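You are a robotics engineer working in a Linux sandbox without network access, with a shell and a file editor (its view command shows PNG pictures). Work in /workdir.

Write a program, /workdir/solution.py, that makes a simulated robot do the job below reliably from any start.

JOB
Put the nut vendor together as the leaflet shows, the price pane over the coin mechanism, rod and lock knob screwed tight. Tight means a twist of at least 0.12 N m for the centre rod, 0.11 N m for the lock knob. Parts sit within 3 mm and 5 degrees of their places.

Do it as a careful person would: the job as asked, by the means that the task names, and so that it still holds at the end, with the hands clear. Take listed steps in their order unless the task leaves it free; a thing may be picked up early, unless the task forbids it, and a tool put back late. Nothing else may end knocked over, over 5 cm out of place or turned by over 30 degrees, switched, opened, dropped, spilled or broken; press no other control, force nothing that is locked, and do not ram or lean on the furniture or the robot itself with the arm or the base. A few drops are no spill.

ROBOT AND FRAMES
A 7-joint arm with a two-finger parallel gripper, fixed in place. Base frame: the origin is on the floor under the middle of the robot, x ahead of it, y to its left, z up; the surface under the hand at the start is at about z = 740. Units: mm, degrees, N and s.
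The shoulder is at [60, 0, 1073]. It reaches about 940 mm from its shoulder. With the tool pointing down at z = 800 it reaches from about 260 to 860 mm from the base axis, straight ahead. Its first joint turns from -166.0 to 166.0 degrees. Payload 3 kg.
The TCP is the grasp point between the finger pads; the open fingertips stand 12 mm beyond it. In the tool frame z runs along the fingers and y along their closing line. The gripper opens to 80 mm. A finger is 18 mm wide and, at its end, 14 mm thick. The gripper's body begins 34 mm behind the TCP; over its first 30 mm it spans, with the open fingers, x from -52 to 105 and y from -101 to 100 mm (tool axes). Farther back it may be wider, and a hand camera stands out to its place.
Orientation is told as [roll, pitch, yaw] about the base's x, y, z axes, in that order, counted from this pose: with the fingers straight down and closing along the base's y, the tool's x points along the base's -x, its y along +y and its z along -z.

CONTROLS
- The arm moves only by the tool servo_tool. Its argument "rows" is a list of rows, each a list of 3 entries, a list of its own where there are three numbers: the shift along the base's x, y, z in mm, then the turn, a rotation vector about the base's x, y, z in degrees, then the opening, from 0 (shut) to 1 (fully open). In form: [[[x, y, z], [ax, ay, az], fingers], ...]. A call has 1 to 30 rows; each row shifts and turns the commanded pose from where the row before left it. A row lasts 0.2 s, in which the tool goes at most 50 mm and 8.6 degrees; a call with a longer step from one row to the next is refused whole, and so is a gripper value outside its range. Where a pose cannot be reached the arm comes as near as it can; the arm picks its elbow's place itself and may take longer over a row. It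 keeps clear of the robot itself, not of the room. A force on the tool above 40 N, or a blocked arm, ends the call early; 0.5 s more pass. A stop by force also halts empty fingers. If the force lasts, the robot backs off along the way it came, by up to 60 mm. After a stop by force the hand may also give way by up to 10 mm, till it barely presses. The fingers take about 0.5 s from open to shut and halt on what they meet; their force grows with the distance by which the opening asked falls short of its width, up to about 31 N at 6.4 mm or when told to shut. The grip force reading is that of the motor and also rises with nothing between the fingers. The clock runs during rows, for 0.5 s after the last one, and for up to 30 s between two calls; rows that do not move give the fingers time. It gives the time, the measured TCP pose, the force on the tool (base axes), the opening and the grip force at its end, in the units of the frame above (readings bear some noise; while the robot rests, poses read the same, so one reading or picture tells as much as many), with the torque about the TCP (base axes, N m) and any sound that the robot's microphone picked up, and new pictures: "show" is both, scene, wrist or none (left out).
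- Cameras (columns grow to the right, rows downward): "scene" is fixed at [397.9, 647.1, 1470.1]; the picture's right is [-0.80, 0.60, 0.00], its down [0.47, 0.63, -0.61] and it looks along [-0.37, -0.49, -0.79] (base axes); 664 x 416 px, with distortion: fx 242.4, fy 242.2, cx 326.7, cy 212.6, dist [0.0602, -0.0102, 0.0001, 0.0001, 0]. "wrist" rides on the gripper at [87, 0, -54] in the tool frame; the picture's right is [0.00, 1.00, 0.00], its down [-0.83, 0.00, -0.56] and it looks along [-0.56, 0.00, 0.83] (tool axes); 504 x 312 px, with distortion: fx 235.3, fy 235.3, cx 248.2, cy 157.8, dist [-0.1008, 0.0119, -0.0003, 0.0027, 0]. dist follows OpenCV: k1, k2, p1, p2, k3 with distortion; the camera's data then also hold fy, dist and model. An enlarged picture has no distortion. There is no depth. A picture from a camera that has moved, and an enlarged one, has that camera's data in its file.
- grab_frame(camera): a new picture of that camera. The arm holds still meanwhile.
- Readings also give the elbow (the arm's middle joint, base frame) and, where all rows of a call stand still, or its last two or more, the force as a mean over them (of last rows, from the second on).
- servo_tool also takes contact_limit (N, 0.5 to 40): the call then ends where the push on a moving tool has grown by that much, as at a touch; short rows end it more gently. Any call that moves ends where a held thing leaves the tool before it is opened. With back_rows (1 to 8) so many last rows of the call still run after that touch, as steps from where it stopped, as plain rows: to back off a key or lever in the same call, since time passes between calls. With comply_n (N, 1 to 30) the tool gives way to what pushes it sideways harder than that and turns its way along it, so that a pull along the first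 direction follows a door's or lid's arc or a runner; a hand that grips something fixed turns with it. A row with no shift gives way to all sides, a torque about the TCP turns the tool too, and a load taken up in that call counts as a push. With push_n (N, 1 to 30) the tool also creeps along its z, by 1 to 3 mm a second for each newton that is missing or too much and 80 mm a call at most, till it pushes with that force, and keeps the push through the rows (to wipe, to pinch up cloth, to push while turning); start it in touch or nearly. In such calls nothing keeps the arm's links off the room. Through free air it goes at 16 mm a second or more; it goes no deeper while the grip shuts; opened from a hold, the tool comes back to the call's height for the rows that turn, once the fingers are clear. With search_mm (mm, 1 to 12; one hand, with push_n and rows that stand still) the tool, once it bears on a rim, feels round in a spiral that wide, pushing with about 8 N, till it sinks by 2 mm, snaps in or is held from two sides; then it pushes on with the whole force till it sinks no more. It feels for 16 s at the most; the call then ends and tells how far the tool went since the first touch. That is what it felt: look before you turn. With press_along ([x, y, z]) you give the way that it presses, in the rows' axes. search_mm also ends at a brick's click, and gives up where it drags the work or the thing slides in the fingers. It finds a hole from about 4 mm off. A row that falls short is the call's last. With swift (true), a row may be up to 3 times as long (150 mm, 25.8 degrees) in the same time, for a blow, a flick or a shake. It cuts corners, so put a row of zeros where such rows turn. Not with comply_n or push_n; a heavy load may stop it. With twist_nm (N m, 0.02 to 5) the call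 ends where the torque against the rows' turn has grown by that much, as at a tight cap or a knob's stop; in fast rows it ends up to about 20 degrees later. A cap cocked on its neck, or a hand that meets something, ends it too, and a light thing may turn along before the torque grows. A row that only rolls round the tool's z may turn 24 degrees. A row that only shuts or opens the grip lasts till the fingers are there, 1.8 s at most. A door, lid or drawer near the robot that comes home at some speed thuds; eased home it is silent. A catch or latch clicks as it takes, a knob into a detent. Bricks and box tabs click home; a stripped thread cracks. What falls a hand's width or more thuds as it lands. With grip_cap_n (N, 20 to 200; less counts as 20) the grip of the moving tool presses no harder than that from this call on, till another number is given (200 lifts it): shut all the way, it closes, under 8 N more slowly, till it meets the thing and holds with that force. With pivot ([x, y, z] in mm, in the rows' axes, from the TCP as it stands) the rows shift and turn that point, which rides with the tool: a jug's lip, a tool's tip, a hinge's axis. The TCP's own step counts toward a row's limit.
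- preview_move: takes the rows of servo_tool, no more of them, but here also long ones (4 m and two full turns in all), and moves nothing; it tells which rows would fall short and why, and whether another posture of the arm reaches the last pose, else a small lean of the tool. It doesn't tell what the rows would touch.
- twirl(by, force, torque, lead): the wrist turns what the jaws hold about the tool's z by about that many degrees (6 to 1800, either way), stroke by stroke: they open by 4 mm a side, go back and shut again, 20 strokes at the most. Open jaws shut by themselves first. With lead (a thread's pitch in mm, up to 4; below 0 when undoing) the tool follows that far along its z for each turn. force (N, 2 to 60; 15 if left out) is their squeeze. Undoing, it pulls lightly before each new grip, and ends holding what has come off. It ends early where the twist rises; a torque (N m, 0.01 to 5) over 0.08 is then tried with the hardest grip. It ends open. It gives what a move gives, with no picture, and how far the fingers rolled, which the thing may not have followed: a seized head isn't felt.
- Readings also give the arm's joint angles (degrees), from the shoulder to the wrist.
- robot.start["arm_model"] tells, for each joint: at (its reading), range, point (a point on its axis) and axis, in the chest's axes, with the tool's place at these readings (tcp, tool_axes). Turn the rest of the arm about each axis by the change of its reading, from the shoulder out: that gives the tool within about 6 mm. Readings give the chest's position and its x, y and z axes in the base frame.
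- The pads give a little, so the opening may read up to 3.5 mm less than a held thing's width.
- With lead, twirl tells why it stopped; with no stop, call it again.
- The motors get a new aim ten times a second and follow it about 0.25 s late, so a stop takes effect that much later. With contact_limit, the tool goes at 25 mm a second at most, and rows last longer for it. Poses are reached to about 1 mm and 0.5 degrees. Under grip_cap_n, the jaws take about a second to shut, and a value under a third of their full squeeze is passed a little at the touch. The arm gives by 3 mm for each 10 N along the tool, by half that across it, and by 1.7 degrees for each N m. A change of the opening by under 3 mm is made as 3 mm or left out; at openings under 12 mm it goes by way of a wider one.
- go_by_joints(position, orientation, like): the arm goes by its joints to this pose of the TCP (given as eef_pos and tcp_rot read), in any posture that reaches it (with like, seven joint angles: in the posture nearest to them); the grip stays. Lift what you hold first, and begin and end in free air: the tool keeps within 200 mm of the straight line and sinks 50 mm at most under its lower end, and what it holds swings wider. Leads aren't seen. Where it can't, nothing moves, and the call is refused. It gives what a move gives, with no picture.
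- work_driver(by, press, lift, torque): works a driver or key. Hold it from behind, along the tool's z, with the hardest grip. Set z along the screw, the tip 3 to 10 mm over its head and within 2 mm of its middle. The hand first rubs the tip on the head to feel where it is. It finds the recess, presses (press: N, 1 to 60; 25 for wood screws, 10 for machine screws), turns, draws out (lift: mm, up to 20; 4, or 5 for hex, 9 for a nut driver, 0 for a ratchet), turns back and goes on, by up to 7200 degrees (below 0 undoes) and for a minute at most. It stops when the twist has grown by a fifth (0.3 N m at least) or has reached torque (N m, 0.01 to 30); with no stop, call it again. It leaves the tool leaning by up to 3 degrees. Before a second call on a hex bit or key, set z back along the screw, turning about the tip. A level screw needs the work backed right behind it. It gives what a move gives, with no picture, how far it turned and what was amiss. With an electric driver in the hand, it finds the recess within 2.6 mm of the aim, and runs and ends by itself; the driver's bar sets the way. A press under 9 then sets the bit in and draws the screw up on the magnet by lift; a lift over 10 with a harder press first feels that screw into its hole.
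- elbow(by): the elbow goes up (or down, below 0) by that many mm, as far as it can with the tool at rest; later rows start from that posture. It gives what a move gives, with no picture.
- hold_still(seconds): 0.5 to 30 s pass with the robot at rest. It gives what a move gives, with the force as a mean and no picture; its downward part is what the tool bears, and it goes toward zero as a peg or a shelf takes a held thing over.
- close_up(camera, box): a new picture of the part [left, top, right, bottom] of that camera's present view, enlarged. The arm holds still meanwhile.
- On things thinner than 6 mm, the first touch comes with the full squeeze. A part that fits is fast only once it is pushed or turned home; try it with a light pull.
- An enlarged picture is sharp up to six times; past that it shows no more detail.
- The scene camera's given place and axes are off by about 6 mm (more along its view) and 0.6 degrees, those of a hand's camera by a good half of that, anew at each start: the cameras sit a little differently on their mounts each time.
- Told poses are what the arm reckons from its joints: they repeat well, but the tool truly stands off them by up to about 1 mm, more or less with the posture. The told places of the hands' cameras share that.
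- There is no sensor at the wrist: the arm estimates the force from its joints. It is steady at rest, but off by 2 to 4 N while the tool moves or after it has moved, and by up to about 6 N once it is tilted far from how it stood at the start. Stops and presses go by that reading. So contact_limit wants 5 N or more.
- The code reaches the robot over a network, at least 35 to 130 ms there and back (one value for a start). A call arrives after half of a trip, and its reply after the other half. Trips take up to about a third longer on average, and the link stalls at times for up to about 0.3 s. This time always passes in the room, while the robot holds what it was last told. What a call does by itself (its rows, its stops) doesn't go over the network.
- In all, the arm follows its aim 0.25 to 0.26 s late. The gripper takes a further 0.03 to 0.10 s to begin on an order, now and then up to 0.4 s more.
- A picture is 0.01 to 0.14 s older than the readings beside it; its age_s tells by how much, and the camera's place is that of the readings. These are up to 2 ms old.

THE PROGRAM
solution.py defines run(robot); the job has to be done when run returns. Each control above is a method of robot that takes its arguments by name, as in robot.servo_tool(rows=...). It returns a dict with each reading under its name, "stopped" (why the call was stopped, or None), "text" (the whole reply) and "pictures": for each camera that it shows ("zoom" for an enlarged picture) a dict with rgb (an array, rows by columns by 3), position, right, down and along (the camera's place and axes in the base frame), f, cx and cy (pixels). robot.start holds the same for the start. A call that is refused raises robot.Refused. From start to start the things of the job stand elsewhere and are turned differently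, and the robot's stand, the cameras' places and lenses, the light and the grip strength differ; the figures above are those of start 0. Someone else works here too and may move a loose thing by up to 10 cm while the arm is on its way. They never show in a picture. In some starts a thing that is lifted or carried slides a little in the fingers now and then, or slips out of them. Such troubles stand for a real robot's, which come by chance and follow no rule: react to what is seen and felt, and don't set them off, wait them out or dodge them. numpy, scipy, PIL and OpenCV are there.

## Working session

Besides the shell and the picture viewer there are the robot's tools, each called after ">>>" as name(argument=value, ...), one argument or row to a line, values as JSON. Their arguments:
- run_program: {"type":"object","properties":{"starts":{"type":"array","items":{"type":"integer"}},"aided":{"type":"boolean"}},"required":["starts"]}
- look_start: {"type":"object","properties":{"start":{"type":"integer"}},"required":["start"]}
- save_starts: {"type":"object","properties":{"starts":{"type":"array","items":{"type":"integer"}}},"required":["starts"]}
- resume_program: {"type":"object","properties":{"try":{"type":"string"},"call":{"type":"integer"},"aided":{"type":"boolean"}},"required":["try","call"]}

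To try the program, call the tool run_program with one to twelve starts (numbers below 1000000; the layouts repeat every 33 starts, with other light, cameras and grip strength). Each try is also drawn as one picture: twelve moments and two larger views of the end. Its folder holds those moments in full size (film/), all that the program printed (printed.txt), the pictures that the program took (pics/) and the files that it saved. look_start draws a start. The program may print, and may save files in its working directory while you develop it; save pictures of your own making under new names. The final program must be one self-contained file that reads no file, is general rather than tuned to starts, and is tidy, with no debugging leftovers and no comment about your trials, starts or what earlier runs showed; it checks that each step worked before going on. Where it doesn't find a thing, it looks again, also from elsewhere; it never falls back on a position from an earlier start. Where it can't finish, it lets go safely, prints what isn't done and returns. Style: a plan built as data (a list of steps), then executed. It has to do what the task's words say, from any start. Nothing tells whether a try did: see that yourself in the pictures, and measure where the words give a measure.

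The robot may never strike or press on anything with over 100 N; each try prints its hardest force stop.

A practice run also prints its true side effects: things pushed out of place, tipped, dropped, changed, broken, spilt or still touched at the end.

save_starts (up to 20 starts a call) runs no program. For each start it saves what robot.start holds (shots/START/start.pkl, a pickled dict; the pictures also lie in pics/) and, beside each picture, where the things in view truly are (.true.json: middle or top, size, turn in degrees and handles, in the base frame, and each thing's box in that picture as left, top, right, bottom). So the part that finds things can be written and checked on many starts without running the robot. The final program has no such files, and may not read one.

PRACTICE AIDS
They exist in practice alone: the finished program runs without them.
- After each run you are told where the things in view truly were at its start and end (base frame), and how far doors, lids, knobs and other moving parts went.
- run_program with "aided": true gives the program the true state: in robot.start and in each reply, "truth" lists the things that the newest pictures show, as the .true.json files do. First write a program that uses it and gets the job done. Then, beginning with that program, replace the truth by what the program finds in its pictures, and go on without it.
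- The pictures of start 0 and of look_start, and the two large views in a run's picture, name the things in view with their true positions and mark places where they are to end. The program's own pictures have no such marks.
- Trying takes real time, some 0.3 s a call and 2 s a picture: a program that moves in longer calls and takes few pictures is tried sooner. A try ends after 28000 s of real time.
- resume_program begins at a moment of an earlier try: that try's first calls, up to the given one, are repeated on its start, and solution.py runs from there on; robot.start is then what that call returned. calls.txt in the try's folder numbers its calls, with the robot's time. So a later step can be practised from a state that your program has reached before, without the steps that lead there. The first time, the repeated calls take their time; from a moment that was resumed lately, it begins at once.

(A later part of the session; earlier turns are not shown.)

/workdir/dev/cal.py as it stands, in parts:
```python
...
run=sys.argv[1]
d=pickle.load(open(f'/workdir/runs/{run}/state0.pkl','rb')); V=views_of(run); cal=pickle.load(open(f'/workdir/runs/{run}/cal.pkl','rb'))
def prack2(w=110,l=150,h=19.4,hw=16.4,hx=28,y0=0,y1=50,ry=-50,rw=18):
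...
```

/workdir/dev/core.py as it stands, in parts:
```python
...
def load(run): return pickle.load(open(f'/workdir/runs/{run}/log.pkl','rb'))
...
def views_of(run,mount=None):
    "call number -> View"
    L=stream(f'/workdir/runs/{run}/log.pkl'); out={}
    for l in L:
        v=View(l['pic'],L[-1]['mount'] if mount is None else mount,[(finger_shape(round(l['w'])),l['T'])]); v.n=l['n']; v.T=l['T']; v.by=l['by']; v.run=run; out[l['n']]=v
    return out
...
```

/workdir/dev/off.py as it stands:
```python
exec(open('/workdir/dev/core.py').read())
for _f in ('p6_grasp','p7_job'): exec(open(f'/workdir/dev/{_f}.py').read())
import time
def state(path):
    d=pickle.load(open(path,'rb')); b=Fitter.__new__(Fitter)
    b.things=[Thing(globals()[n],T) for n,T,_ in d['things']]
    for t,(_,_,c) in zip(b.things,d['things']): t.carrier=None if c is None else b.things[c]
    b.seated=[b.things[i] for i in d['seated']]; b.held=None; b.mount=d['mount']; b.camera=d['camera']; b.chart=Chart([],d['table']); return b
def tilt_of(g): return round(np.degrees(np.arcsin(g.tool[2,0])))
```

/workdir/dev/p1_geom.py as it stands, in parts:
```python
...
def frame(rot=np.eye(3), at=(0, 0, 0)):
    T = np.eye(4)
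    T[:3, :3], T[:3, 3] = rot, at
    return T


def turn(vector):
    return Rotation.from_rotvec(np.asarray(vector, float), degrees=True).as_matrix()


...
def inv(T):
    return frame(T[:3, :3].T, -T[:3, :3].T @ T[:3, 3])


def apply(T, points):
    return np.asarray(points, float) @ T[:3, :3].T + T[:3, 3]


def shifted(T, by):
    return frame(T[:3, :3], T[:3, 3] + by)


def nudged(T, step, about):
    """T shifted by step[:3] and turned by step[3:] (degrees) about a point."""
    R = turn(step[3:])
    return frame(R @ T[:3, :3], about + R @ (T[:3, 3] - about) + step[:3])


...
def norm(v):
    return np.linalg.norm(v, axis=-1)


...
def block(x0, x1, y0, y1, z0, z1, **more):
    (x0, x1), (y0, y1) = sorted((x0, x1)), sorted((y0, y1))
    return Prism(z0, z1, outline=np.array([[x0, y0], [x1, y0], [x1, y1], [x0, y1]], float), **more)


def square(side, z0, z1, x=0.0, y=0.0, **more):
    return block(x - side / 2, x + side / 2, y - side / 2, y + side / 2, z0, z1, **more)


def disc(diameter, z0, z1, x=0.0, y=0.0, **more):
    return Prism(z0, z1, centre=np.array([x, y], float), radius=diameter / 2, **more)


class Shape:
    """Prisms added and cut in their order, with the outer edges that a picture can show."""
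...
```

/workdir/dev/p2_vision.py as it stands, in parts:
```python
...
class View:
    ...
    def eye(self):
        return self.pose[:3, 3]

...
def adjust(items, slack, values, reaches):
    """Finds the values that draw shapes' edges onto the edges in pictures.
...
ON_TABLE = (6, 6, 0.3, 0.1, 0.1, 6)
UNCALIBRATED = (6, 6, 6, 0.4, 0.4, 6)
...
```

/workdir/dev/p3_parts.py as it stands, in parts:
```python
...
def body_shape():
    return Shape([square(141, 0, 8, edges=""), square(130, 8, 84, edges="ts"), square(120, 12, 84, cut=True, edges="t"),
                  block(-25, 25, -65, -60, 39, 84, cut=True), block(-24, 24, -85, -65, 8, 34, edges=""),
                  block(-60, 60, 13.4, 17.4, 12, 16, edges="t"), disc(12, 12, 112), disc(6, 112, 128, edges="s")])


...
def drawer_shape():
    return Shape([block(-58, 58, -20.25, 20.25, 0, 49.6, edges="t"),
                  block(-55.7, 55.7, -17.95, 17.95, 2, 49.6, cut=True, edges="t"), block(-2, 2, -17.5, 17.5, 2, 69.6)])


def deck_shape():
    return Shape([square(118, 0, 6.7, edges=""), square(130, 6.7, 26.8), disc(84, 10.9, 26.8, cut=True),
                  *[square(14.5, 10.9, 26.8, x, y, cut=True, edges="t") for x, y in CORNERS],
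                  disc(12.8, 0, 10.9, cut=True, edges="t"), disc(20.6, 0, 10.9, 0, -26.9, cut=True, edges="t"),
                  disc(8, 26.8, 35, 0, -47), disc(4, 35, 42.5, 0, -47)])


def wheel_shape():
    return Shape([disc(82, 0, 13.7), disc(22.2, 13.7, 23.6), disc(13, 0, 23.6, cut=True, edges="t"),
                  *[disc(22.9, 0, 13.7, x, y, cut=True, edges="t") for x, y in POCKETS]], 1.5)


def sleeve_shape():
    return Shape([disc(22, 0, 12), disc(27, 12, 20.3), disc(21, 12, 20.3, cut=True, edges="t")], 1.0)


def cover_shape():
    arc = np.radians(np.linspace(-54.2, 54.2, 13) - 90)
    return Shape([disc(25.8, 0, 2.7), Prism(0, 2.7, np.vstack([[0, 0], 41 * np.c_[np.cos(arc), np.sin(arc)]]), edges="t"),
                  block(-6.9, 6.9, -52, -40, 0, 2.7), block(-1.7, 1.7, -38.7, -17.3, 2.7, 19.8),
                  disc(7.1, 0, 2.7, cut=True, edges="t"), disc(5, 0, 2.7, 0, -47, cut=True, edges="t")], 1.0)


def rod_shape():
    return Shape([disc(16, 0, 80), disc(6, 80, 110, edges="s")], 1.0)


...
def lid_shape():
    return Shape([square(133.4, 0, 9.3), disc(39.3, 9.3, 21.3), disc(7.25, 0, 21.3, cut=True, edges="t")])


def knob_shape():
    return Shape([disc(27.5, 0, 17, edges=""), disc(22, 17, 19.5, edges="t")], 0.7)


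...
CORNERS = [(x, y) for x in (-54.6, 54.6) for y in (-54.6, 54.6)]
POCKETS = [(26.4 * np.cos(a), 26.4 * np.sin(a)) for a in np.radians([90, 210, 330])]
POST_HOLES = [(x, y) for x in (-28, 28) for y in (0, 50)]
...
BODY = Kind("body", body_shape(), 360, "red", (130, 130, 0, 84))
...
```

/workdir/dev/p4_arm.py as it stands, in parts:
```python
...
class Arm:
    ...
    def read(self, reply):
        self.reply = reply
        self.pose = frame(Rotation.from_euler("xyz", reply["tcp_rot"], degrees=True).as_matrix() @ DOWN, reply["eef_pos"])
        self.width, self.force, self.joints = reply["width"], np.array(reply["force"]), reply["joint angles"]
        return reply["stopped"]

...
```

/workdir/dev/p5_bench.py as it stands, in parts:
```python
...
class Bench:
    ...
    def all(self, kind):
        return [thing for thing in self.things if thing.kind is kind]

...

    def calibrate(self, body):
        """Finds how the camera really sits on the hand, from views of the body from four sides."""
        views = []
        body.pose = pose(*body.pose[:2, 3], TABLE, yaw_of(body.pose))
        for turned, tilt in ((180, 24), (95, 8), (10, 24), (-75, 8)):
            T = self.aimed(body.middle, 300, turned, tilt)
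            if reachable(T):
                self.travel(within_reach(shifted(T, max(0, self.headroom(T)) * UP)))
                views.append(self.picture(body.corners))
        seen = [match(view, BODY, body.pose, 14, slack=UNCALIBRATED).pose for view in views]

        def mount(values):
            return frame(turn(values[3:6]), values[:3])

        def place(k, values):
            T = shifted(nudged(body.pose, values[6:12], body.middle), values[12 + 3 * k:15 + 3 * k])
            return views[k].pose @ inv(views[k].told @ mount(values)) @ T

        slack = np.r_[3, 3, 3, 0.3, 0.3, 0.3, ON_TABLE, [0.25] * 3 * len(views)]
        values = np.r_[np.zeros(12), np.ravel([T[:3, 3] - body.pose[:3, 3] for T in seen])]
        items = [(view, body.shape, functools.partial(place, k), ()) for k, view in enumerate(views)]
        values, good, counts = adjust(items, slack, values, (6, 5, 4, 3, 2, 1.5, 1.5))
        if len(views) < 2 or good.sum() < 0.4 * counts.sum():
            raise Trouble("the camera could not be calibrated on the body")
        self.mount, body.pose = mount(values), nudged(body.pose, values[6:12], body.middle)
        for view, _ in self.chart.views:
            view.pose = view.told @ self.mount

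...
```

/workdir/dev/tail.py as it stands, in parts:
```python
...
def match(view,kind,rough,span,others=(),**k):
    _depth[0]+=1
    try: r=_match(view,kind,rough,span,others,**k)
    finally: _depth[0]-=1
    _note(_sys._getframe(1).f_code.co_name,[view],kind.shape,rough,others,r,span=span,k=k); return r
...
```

View /workdir/tmp/m.png

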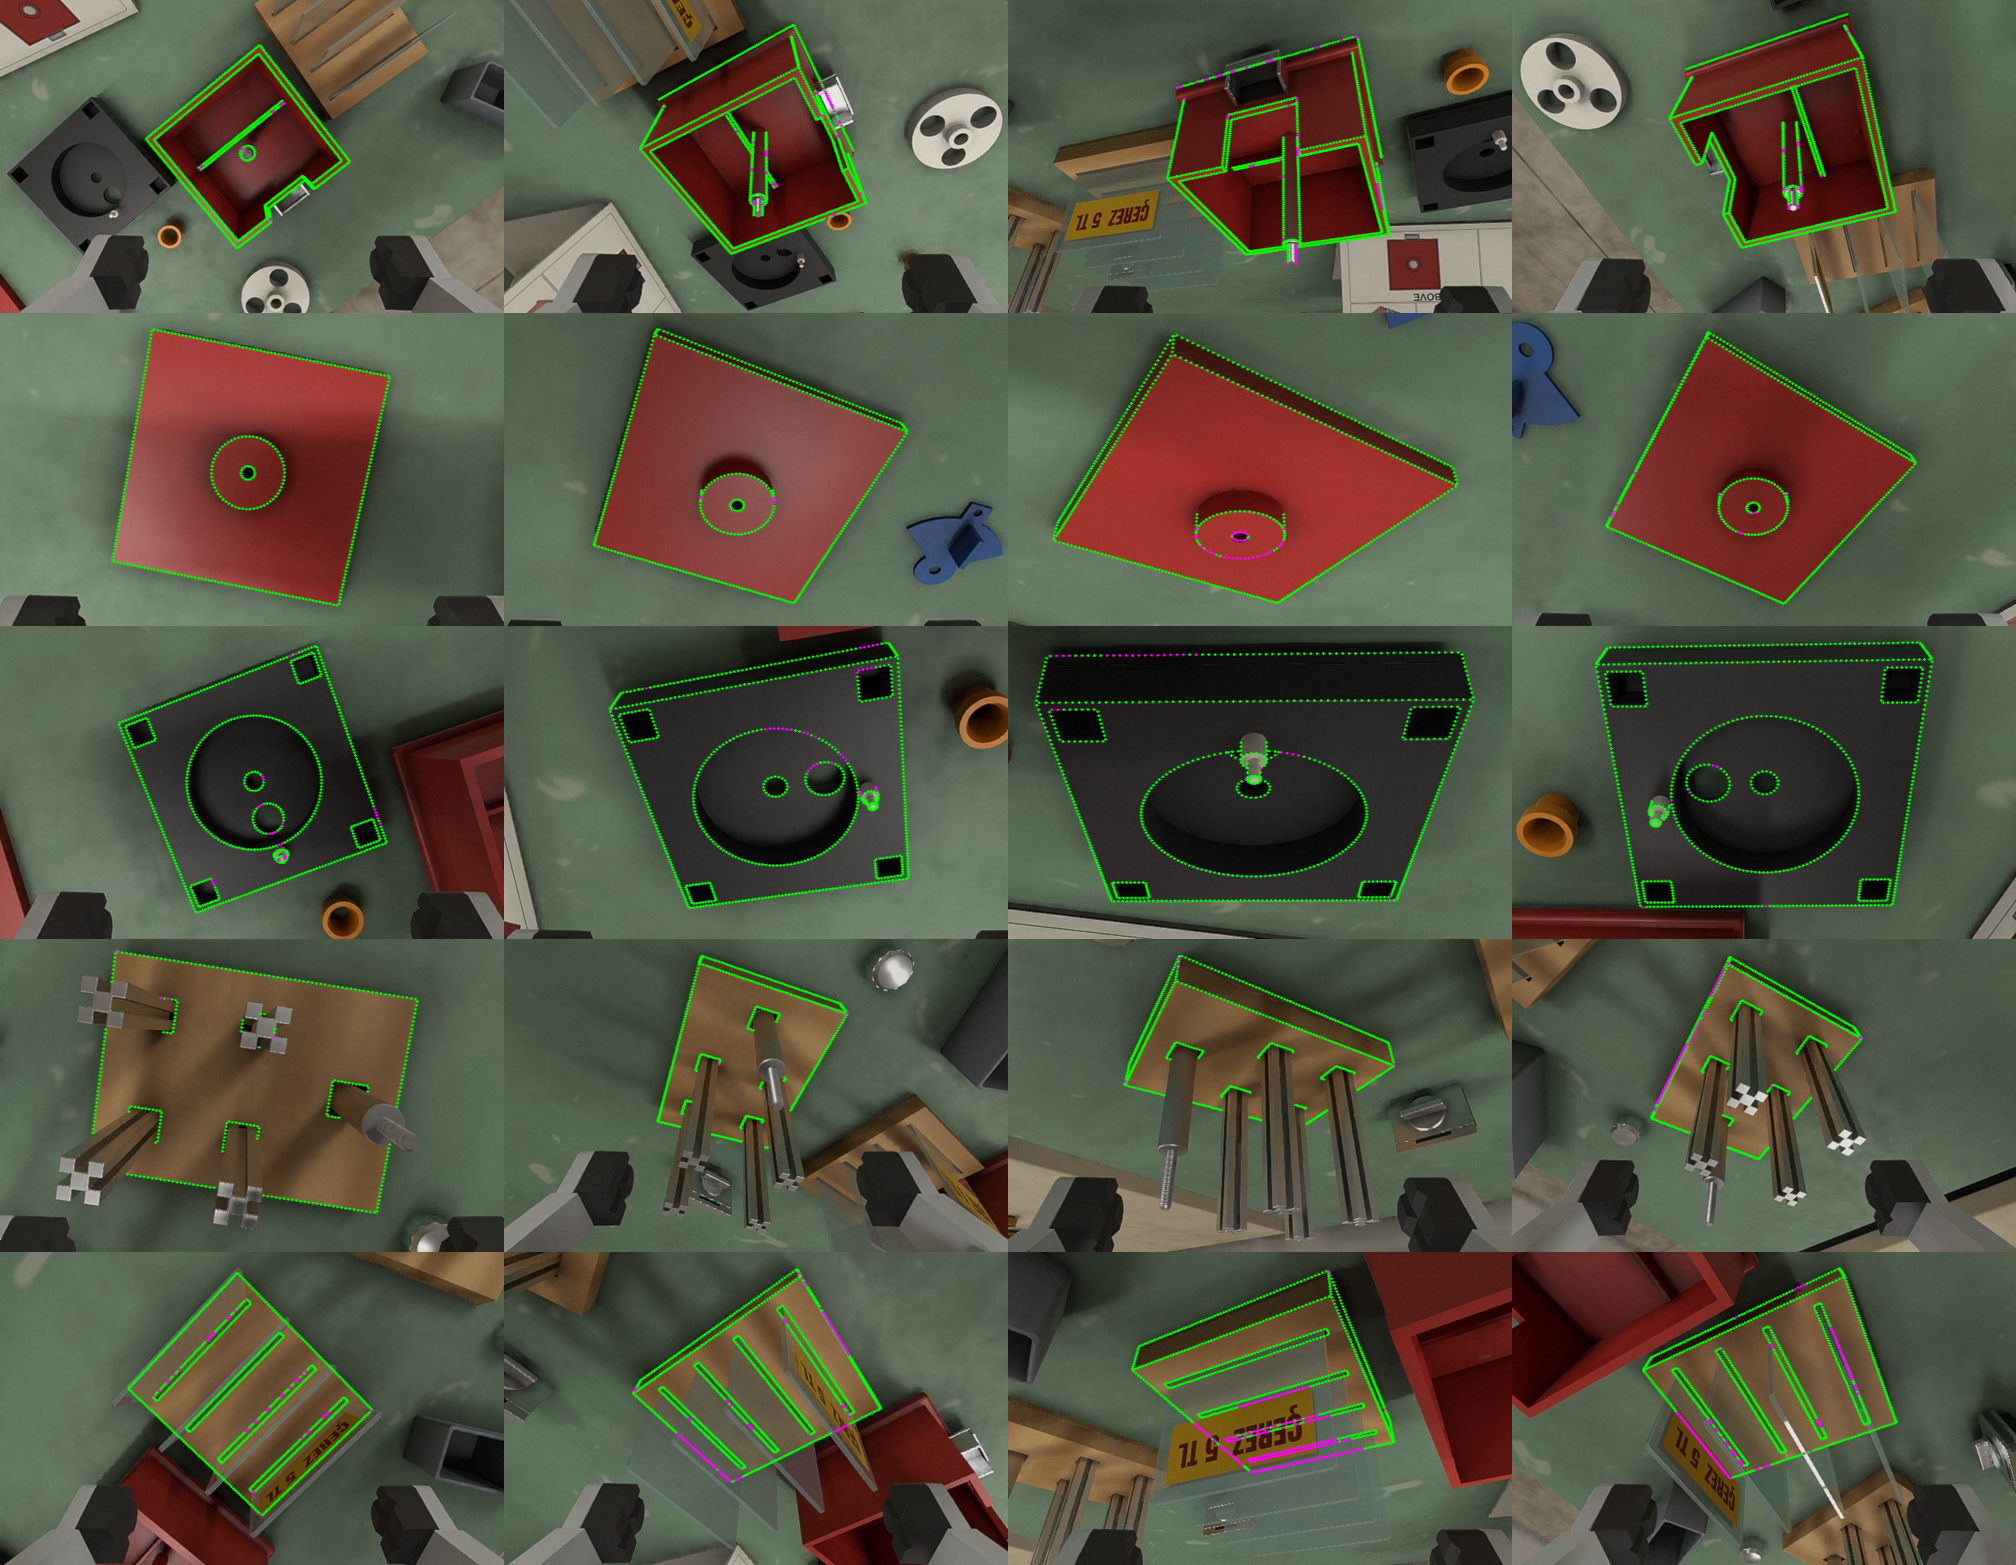

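```bash
cd /workdir && python3 - <<'P'
s=open('dev/p3_parts.py').read()
def rep(a,b):
    global s
    assert a in s,a
    s=s.replace(a,b)
rep('''square(130, 8, 84, edges="ts"), square(120, 12, 84, cut=True, edges="t"),
                  block(-25, 25, -65, -60, 39, 84, cut=True), block(-24, 24, -85, -65, 8, 34, edges=""),
                  block(-60, 60, 13.4, 17.4, 12, 16, edges="t"), disc(12, 12, 112), disc(6, 112, 128, edges="s")])''',
'''square(130.3, 8, 84.5, edges="ts"), square(120.1, 12, 85, cut=True, edges=""),
                  square(120.1, 12, 84.5, cut=True, edges="t"), block(-25.15, 25.15, -65.15, -60.05, 39.3, 84.5, cut=True),
                  block(-24, 24, -85, -65, 8, 34, edges=""), block(-60, 60, 12.4, 15.4, 12, 22, edges="t"),
                  disc(12, 12, 112.3), disc(6, 112.3, 128, edges="s")])'''.replace(' square(120.1, 12, 85, cut=True, edges=""),\n                 ',''))
rep('''Shape([block(-58, 58, -20.25, 20.25, 0, 49.6, edges="t"),
                  block(-55.7, 55.7, -17.95, 17.95, 2, 49.6, cut=True, edges="t"), block(-2, 2, -17.5, 17.5, 2, 69.6)])''',
'''Shape([block(-57.7, 57.7, -20.15, 20.15, 0, 49.8, edges="t"),
                  block(-55.4, 55.4, -17.8, 17.8, 2, 49.8, cut=True, edges="t"), block(-1.9, 1.9, -17.3, 17.3, 2, 69.7)])''')
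rep('square(14.5, 10.9','square(14.6, 10.9'); rep('disc(84, 10.9','disc(84.2, 10.9'); rep('0, -26.9, cut','0, -27, cut')
rep('Shape([disc(82, 0, 13.7), disc(22.2, 13.7, 23.6), disc(13, 0, 23.6,','Shape([disc(81.7, 0, 13.7), disc(21.5, 13.7, 23.8), disc(13, 0, 23.8,')
rep('(26.4 * np.cos(a), 26.4 * np.sin(a))','(26.3 * np.cos(a), 26.3 * np.sin(a))')
rep('Shape([disc(22, 0, 12), disc(27, 12, 20.3), disc(21, 12, 20.3,','Shape([disc(22.1, 0, 12.1), disc(27.1, 12.1, 20.2), disc(21, 12.1, 20.2,')
rep('block(-1.7, 1.7, -38.7, -17.3, 2.7, 19.8)','block(-1.75, 1.75, -38.6, -17.4, 2.7, 19.6)')
rep('Shape([disc(16, 0, 80), disc(6, 80, 110, edges="s")], 1.0)','Shape([disc(16, 0, 79), disc(5.9, 79, 110, edges="s")], 1.0)')
rep('Shape([square(133.4, 0, 9.3), disc(39.3, 9.3, 21.3), disc(7.25, 0, 21.3,','Shape([square(132.9, 0, 10), disc(39.3, 10, 21.5), disc(7.4, 0, 21.5,')
rep('disc(22, 17, 19.5, edges="t")','disc(22, 17, 19.1, edges="t")')
s=s.replace('19.4','19.6')
open('dev/p3_parts.py','w').write(s)
P
sed -n 5,12p dev/p3_parts.py
cat > tmp/a.py <<'P'
exec(open('/workdir/dev/off.py').read())
def calib(views,bp,vs=0.25):
    seen=[match(view,BODY,bp,14,slack=UNCALIBRATED).pose for view in views]; mid=apply(bp,BODY.shape.middle)
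    def mount(values): return frame(turn(values[3:6]), values[:3])
    def place(k, values):
        T = shifted(nudged(bp, values[6:12], mid), values[12 + 3 * k:15 + 3 * k])
        return views[k].pose @ inv(views[k].told @ mount(values)) @ T
    slack = np.r_[3, 3, 3, 0.3, 0.3, 0.3, ON_TABLE, [vs] * 3 * len(views)]
    values = np.r_[np.zeros(12), np.ravel([T[:3, 3] - bp[:3, 3] for T in seen])]
    items = [(view, BODY.shape, functools.partial(place, k), ()) for k, view in enumerate(views)]
    values, good, counts = adjust(items, slack, values, (6, 5, 4, 3, 2, 1.5, 1.5))
    return values[:6],good.sum()/counts.sum()
for run,ref in (('026_start4',[-2.02,2.87,-1.69,0.36,-0.53,0.09]),('026_start12',[1.52,0.1,-6.32,0.33,0.19,-0.36])):
    V=views_of(run,np.eye(4)); b=state(f'/workdir/runs/{run}/state0.pkl'); cal=pickle.load(open(f'/workdir/runs/{run}/cal.pkl','rb'))
    A=[v for v in V.values() if v.by=='calibrate']; B=[V[n] for j,n in cal if j==b.things.index(b.all(BODY)[0])]
    print([round(norm(v.eye-b.all(BODY)[0].middle)) for v in A+B])
    for name,vs in (('A',A),('B',B),('A+B',A+B),('A+B[2]',A+B[2:3]),('A+B[0,2]',A+[B[0],B[2]])):
        m,s=calib(vs,b.all(BODY)[0].pose); print(run,name,(m-ref).round(2),round(s,2))
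P
python3 tmp/a.py
```

```text
def body_shape():
    return Shape([square(141, 0, 8, edges=""), square(130.3, 8, 84.5, edges="ts"), square(120.1, 12, 84.5, cut=True, edges="t"), block(-25.15, 25.15, -65.15, -60.05, 39.3, 84.5, cut=True),
                  block(-24, 24, -85, -65, 8, 34, edges=""), block(-60, 60, 12.4, 15.4, 12, 22, edges="t"),
                  disc(12, 12, 112.3), disc(6, 112.3, 128, edges="s")])


def mechanism_shape():
[300, 298, 300, 302, 286, 286, 285, 285, 376]
026_start4 A [-0.83  0.4   0.15  0.04  0.14 -0.16] 0.94
026_start4 B [ 0.05  0.02  0.05 -0.   -0.01  0.04] 0.96
026_start4 A+B [-0.14  0.31 -0.09  0.03  0.02  0.02] 0.95
026_start4 A+B[2] [-0.44  0.31 -0.04  0.03  0.08 -0.03] 0.94
026_start4 A+B[0,2] [-0.44  0.3   0.03  0.03  0.08 -0.03] 0.95
[300, 301, 299, 298, 286, 286, 285, 375]
026_start12 A [ 0.66  0.07 -0.19  0.   -0.13  0.28] 0.95
026_start12 B [ 0.5  -0.1  -0.34 -0.02 -0.11  0.18] 0.96
026_start12 A+B [ 0.43  0.11 -0.46  0.   -0.09  0.16] 0.96
026_start12 A+B[2] [ 0.61  0.04 -0.29  0.   -0.12  0.26] 0.96
026_start12 A+B[0,2] [ 0.6   0.09 -0.26  0.01 -0.12  0.25] 0.96
```

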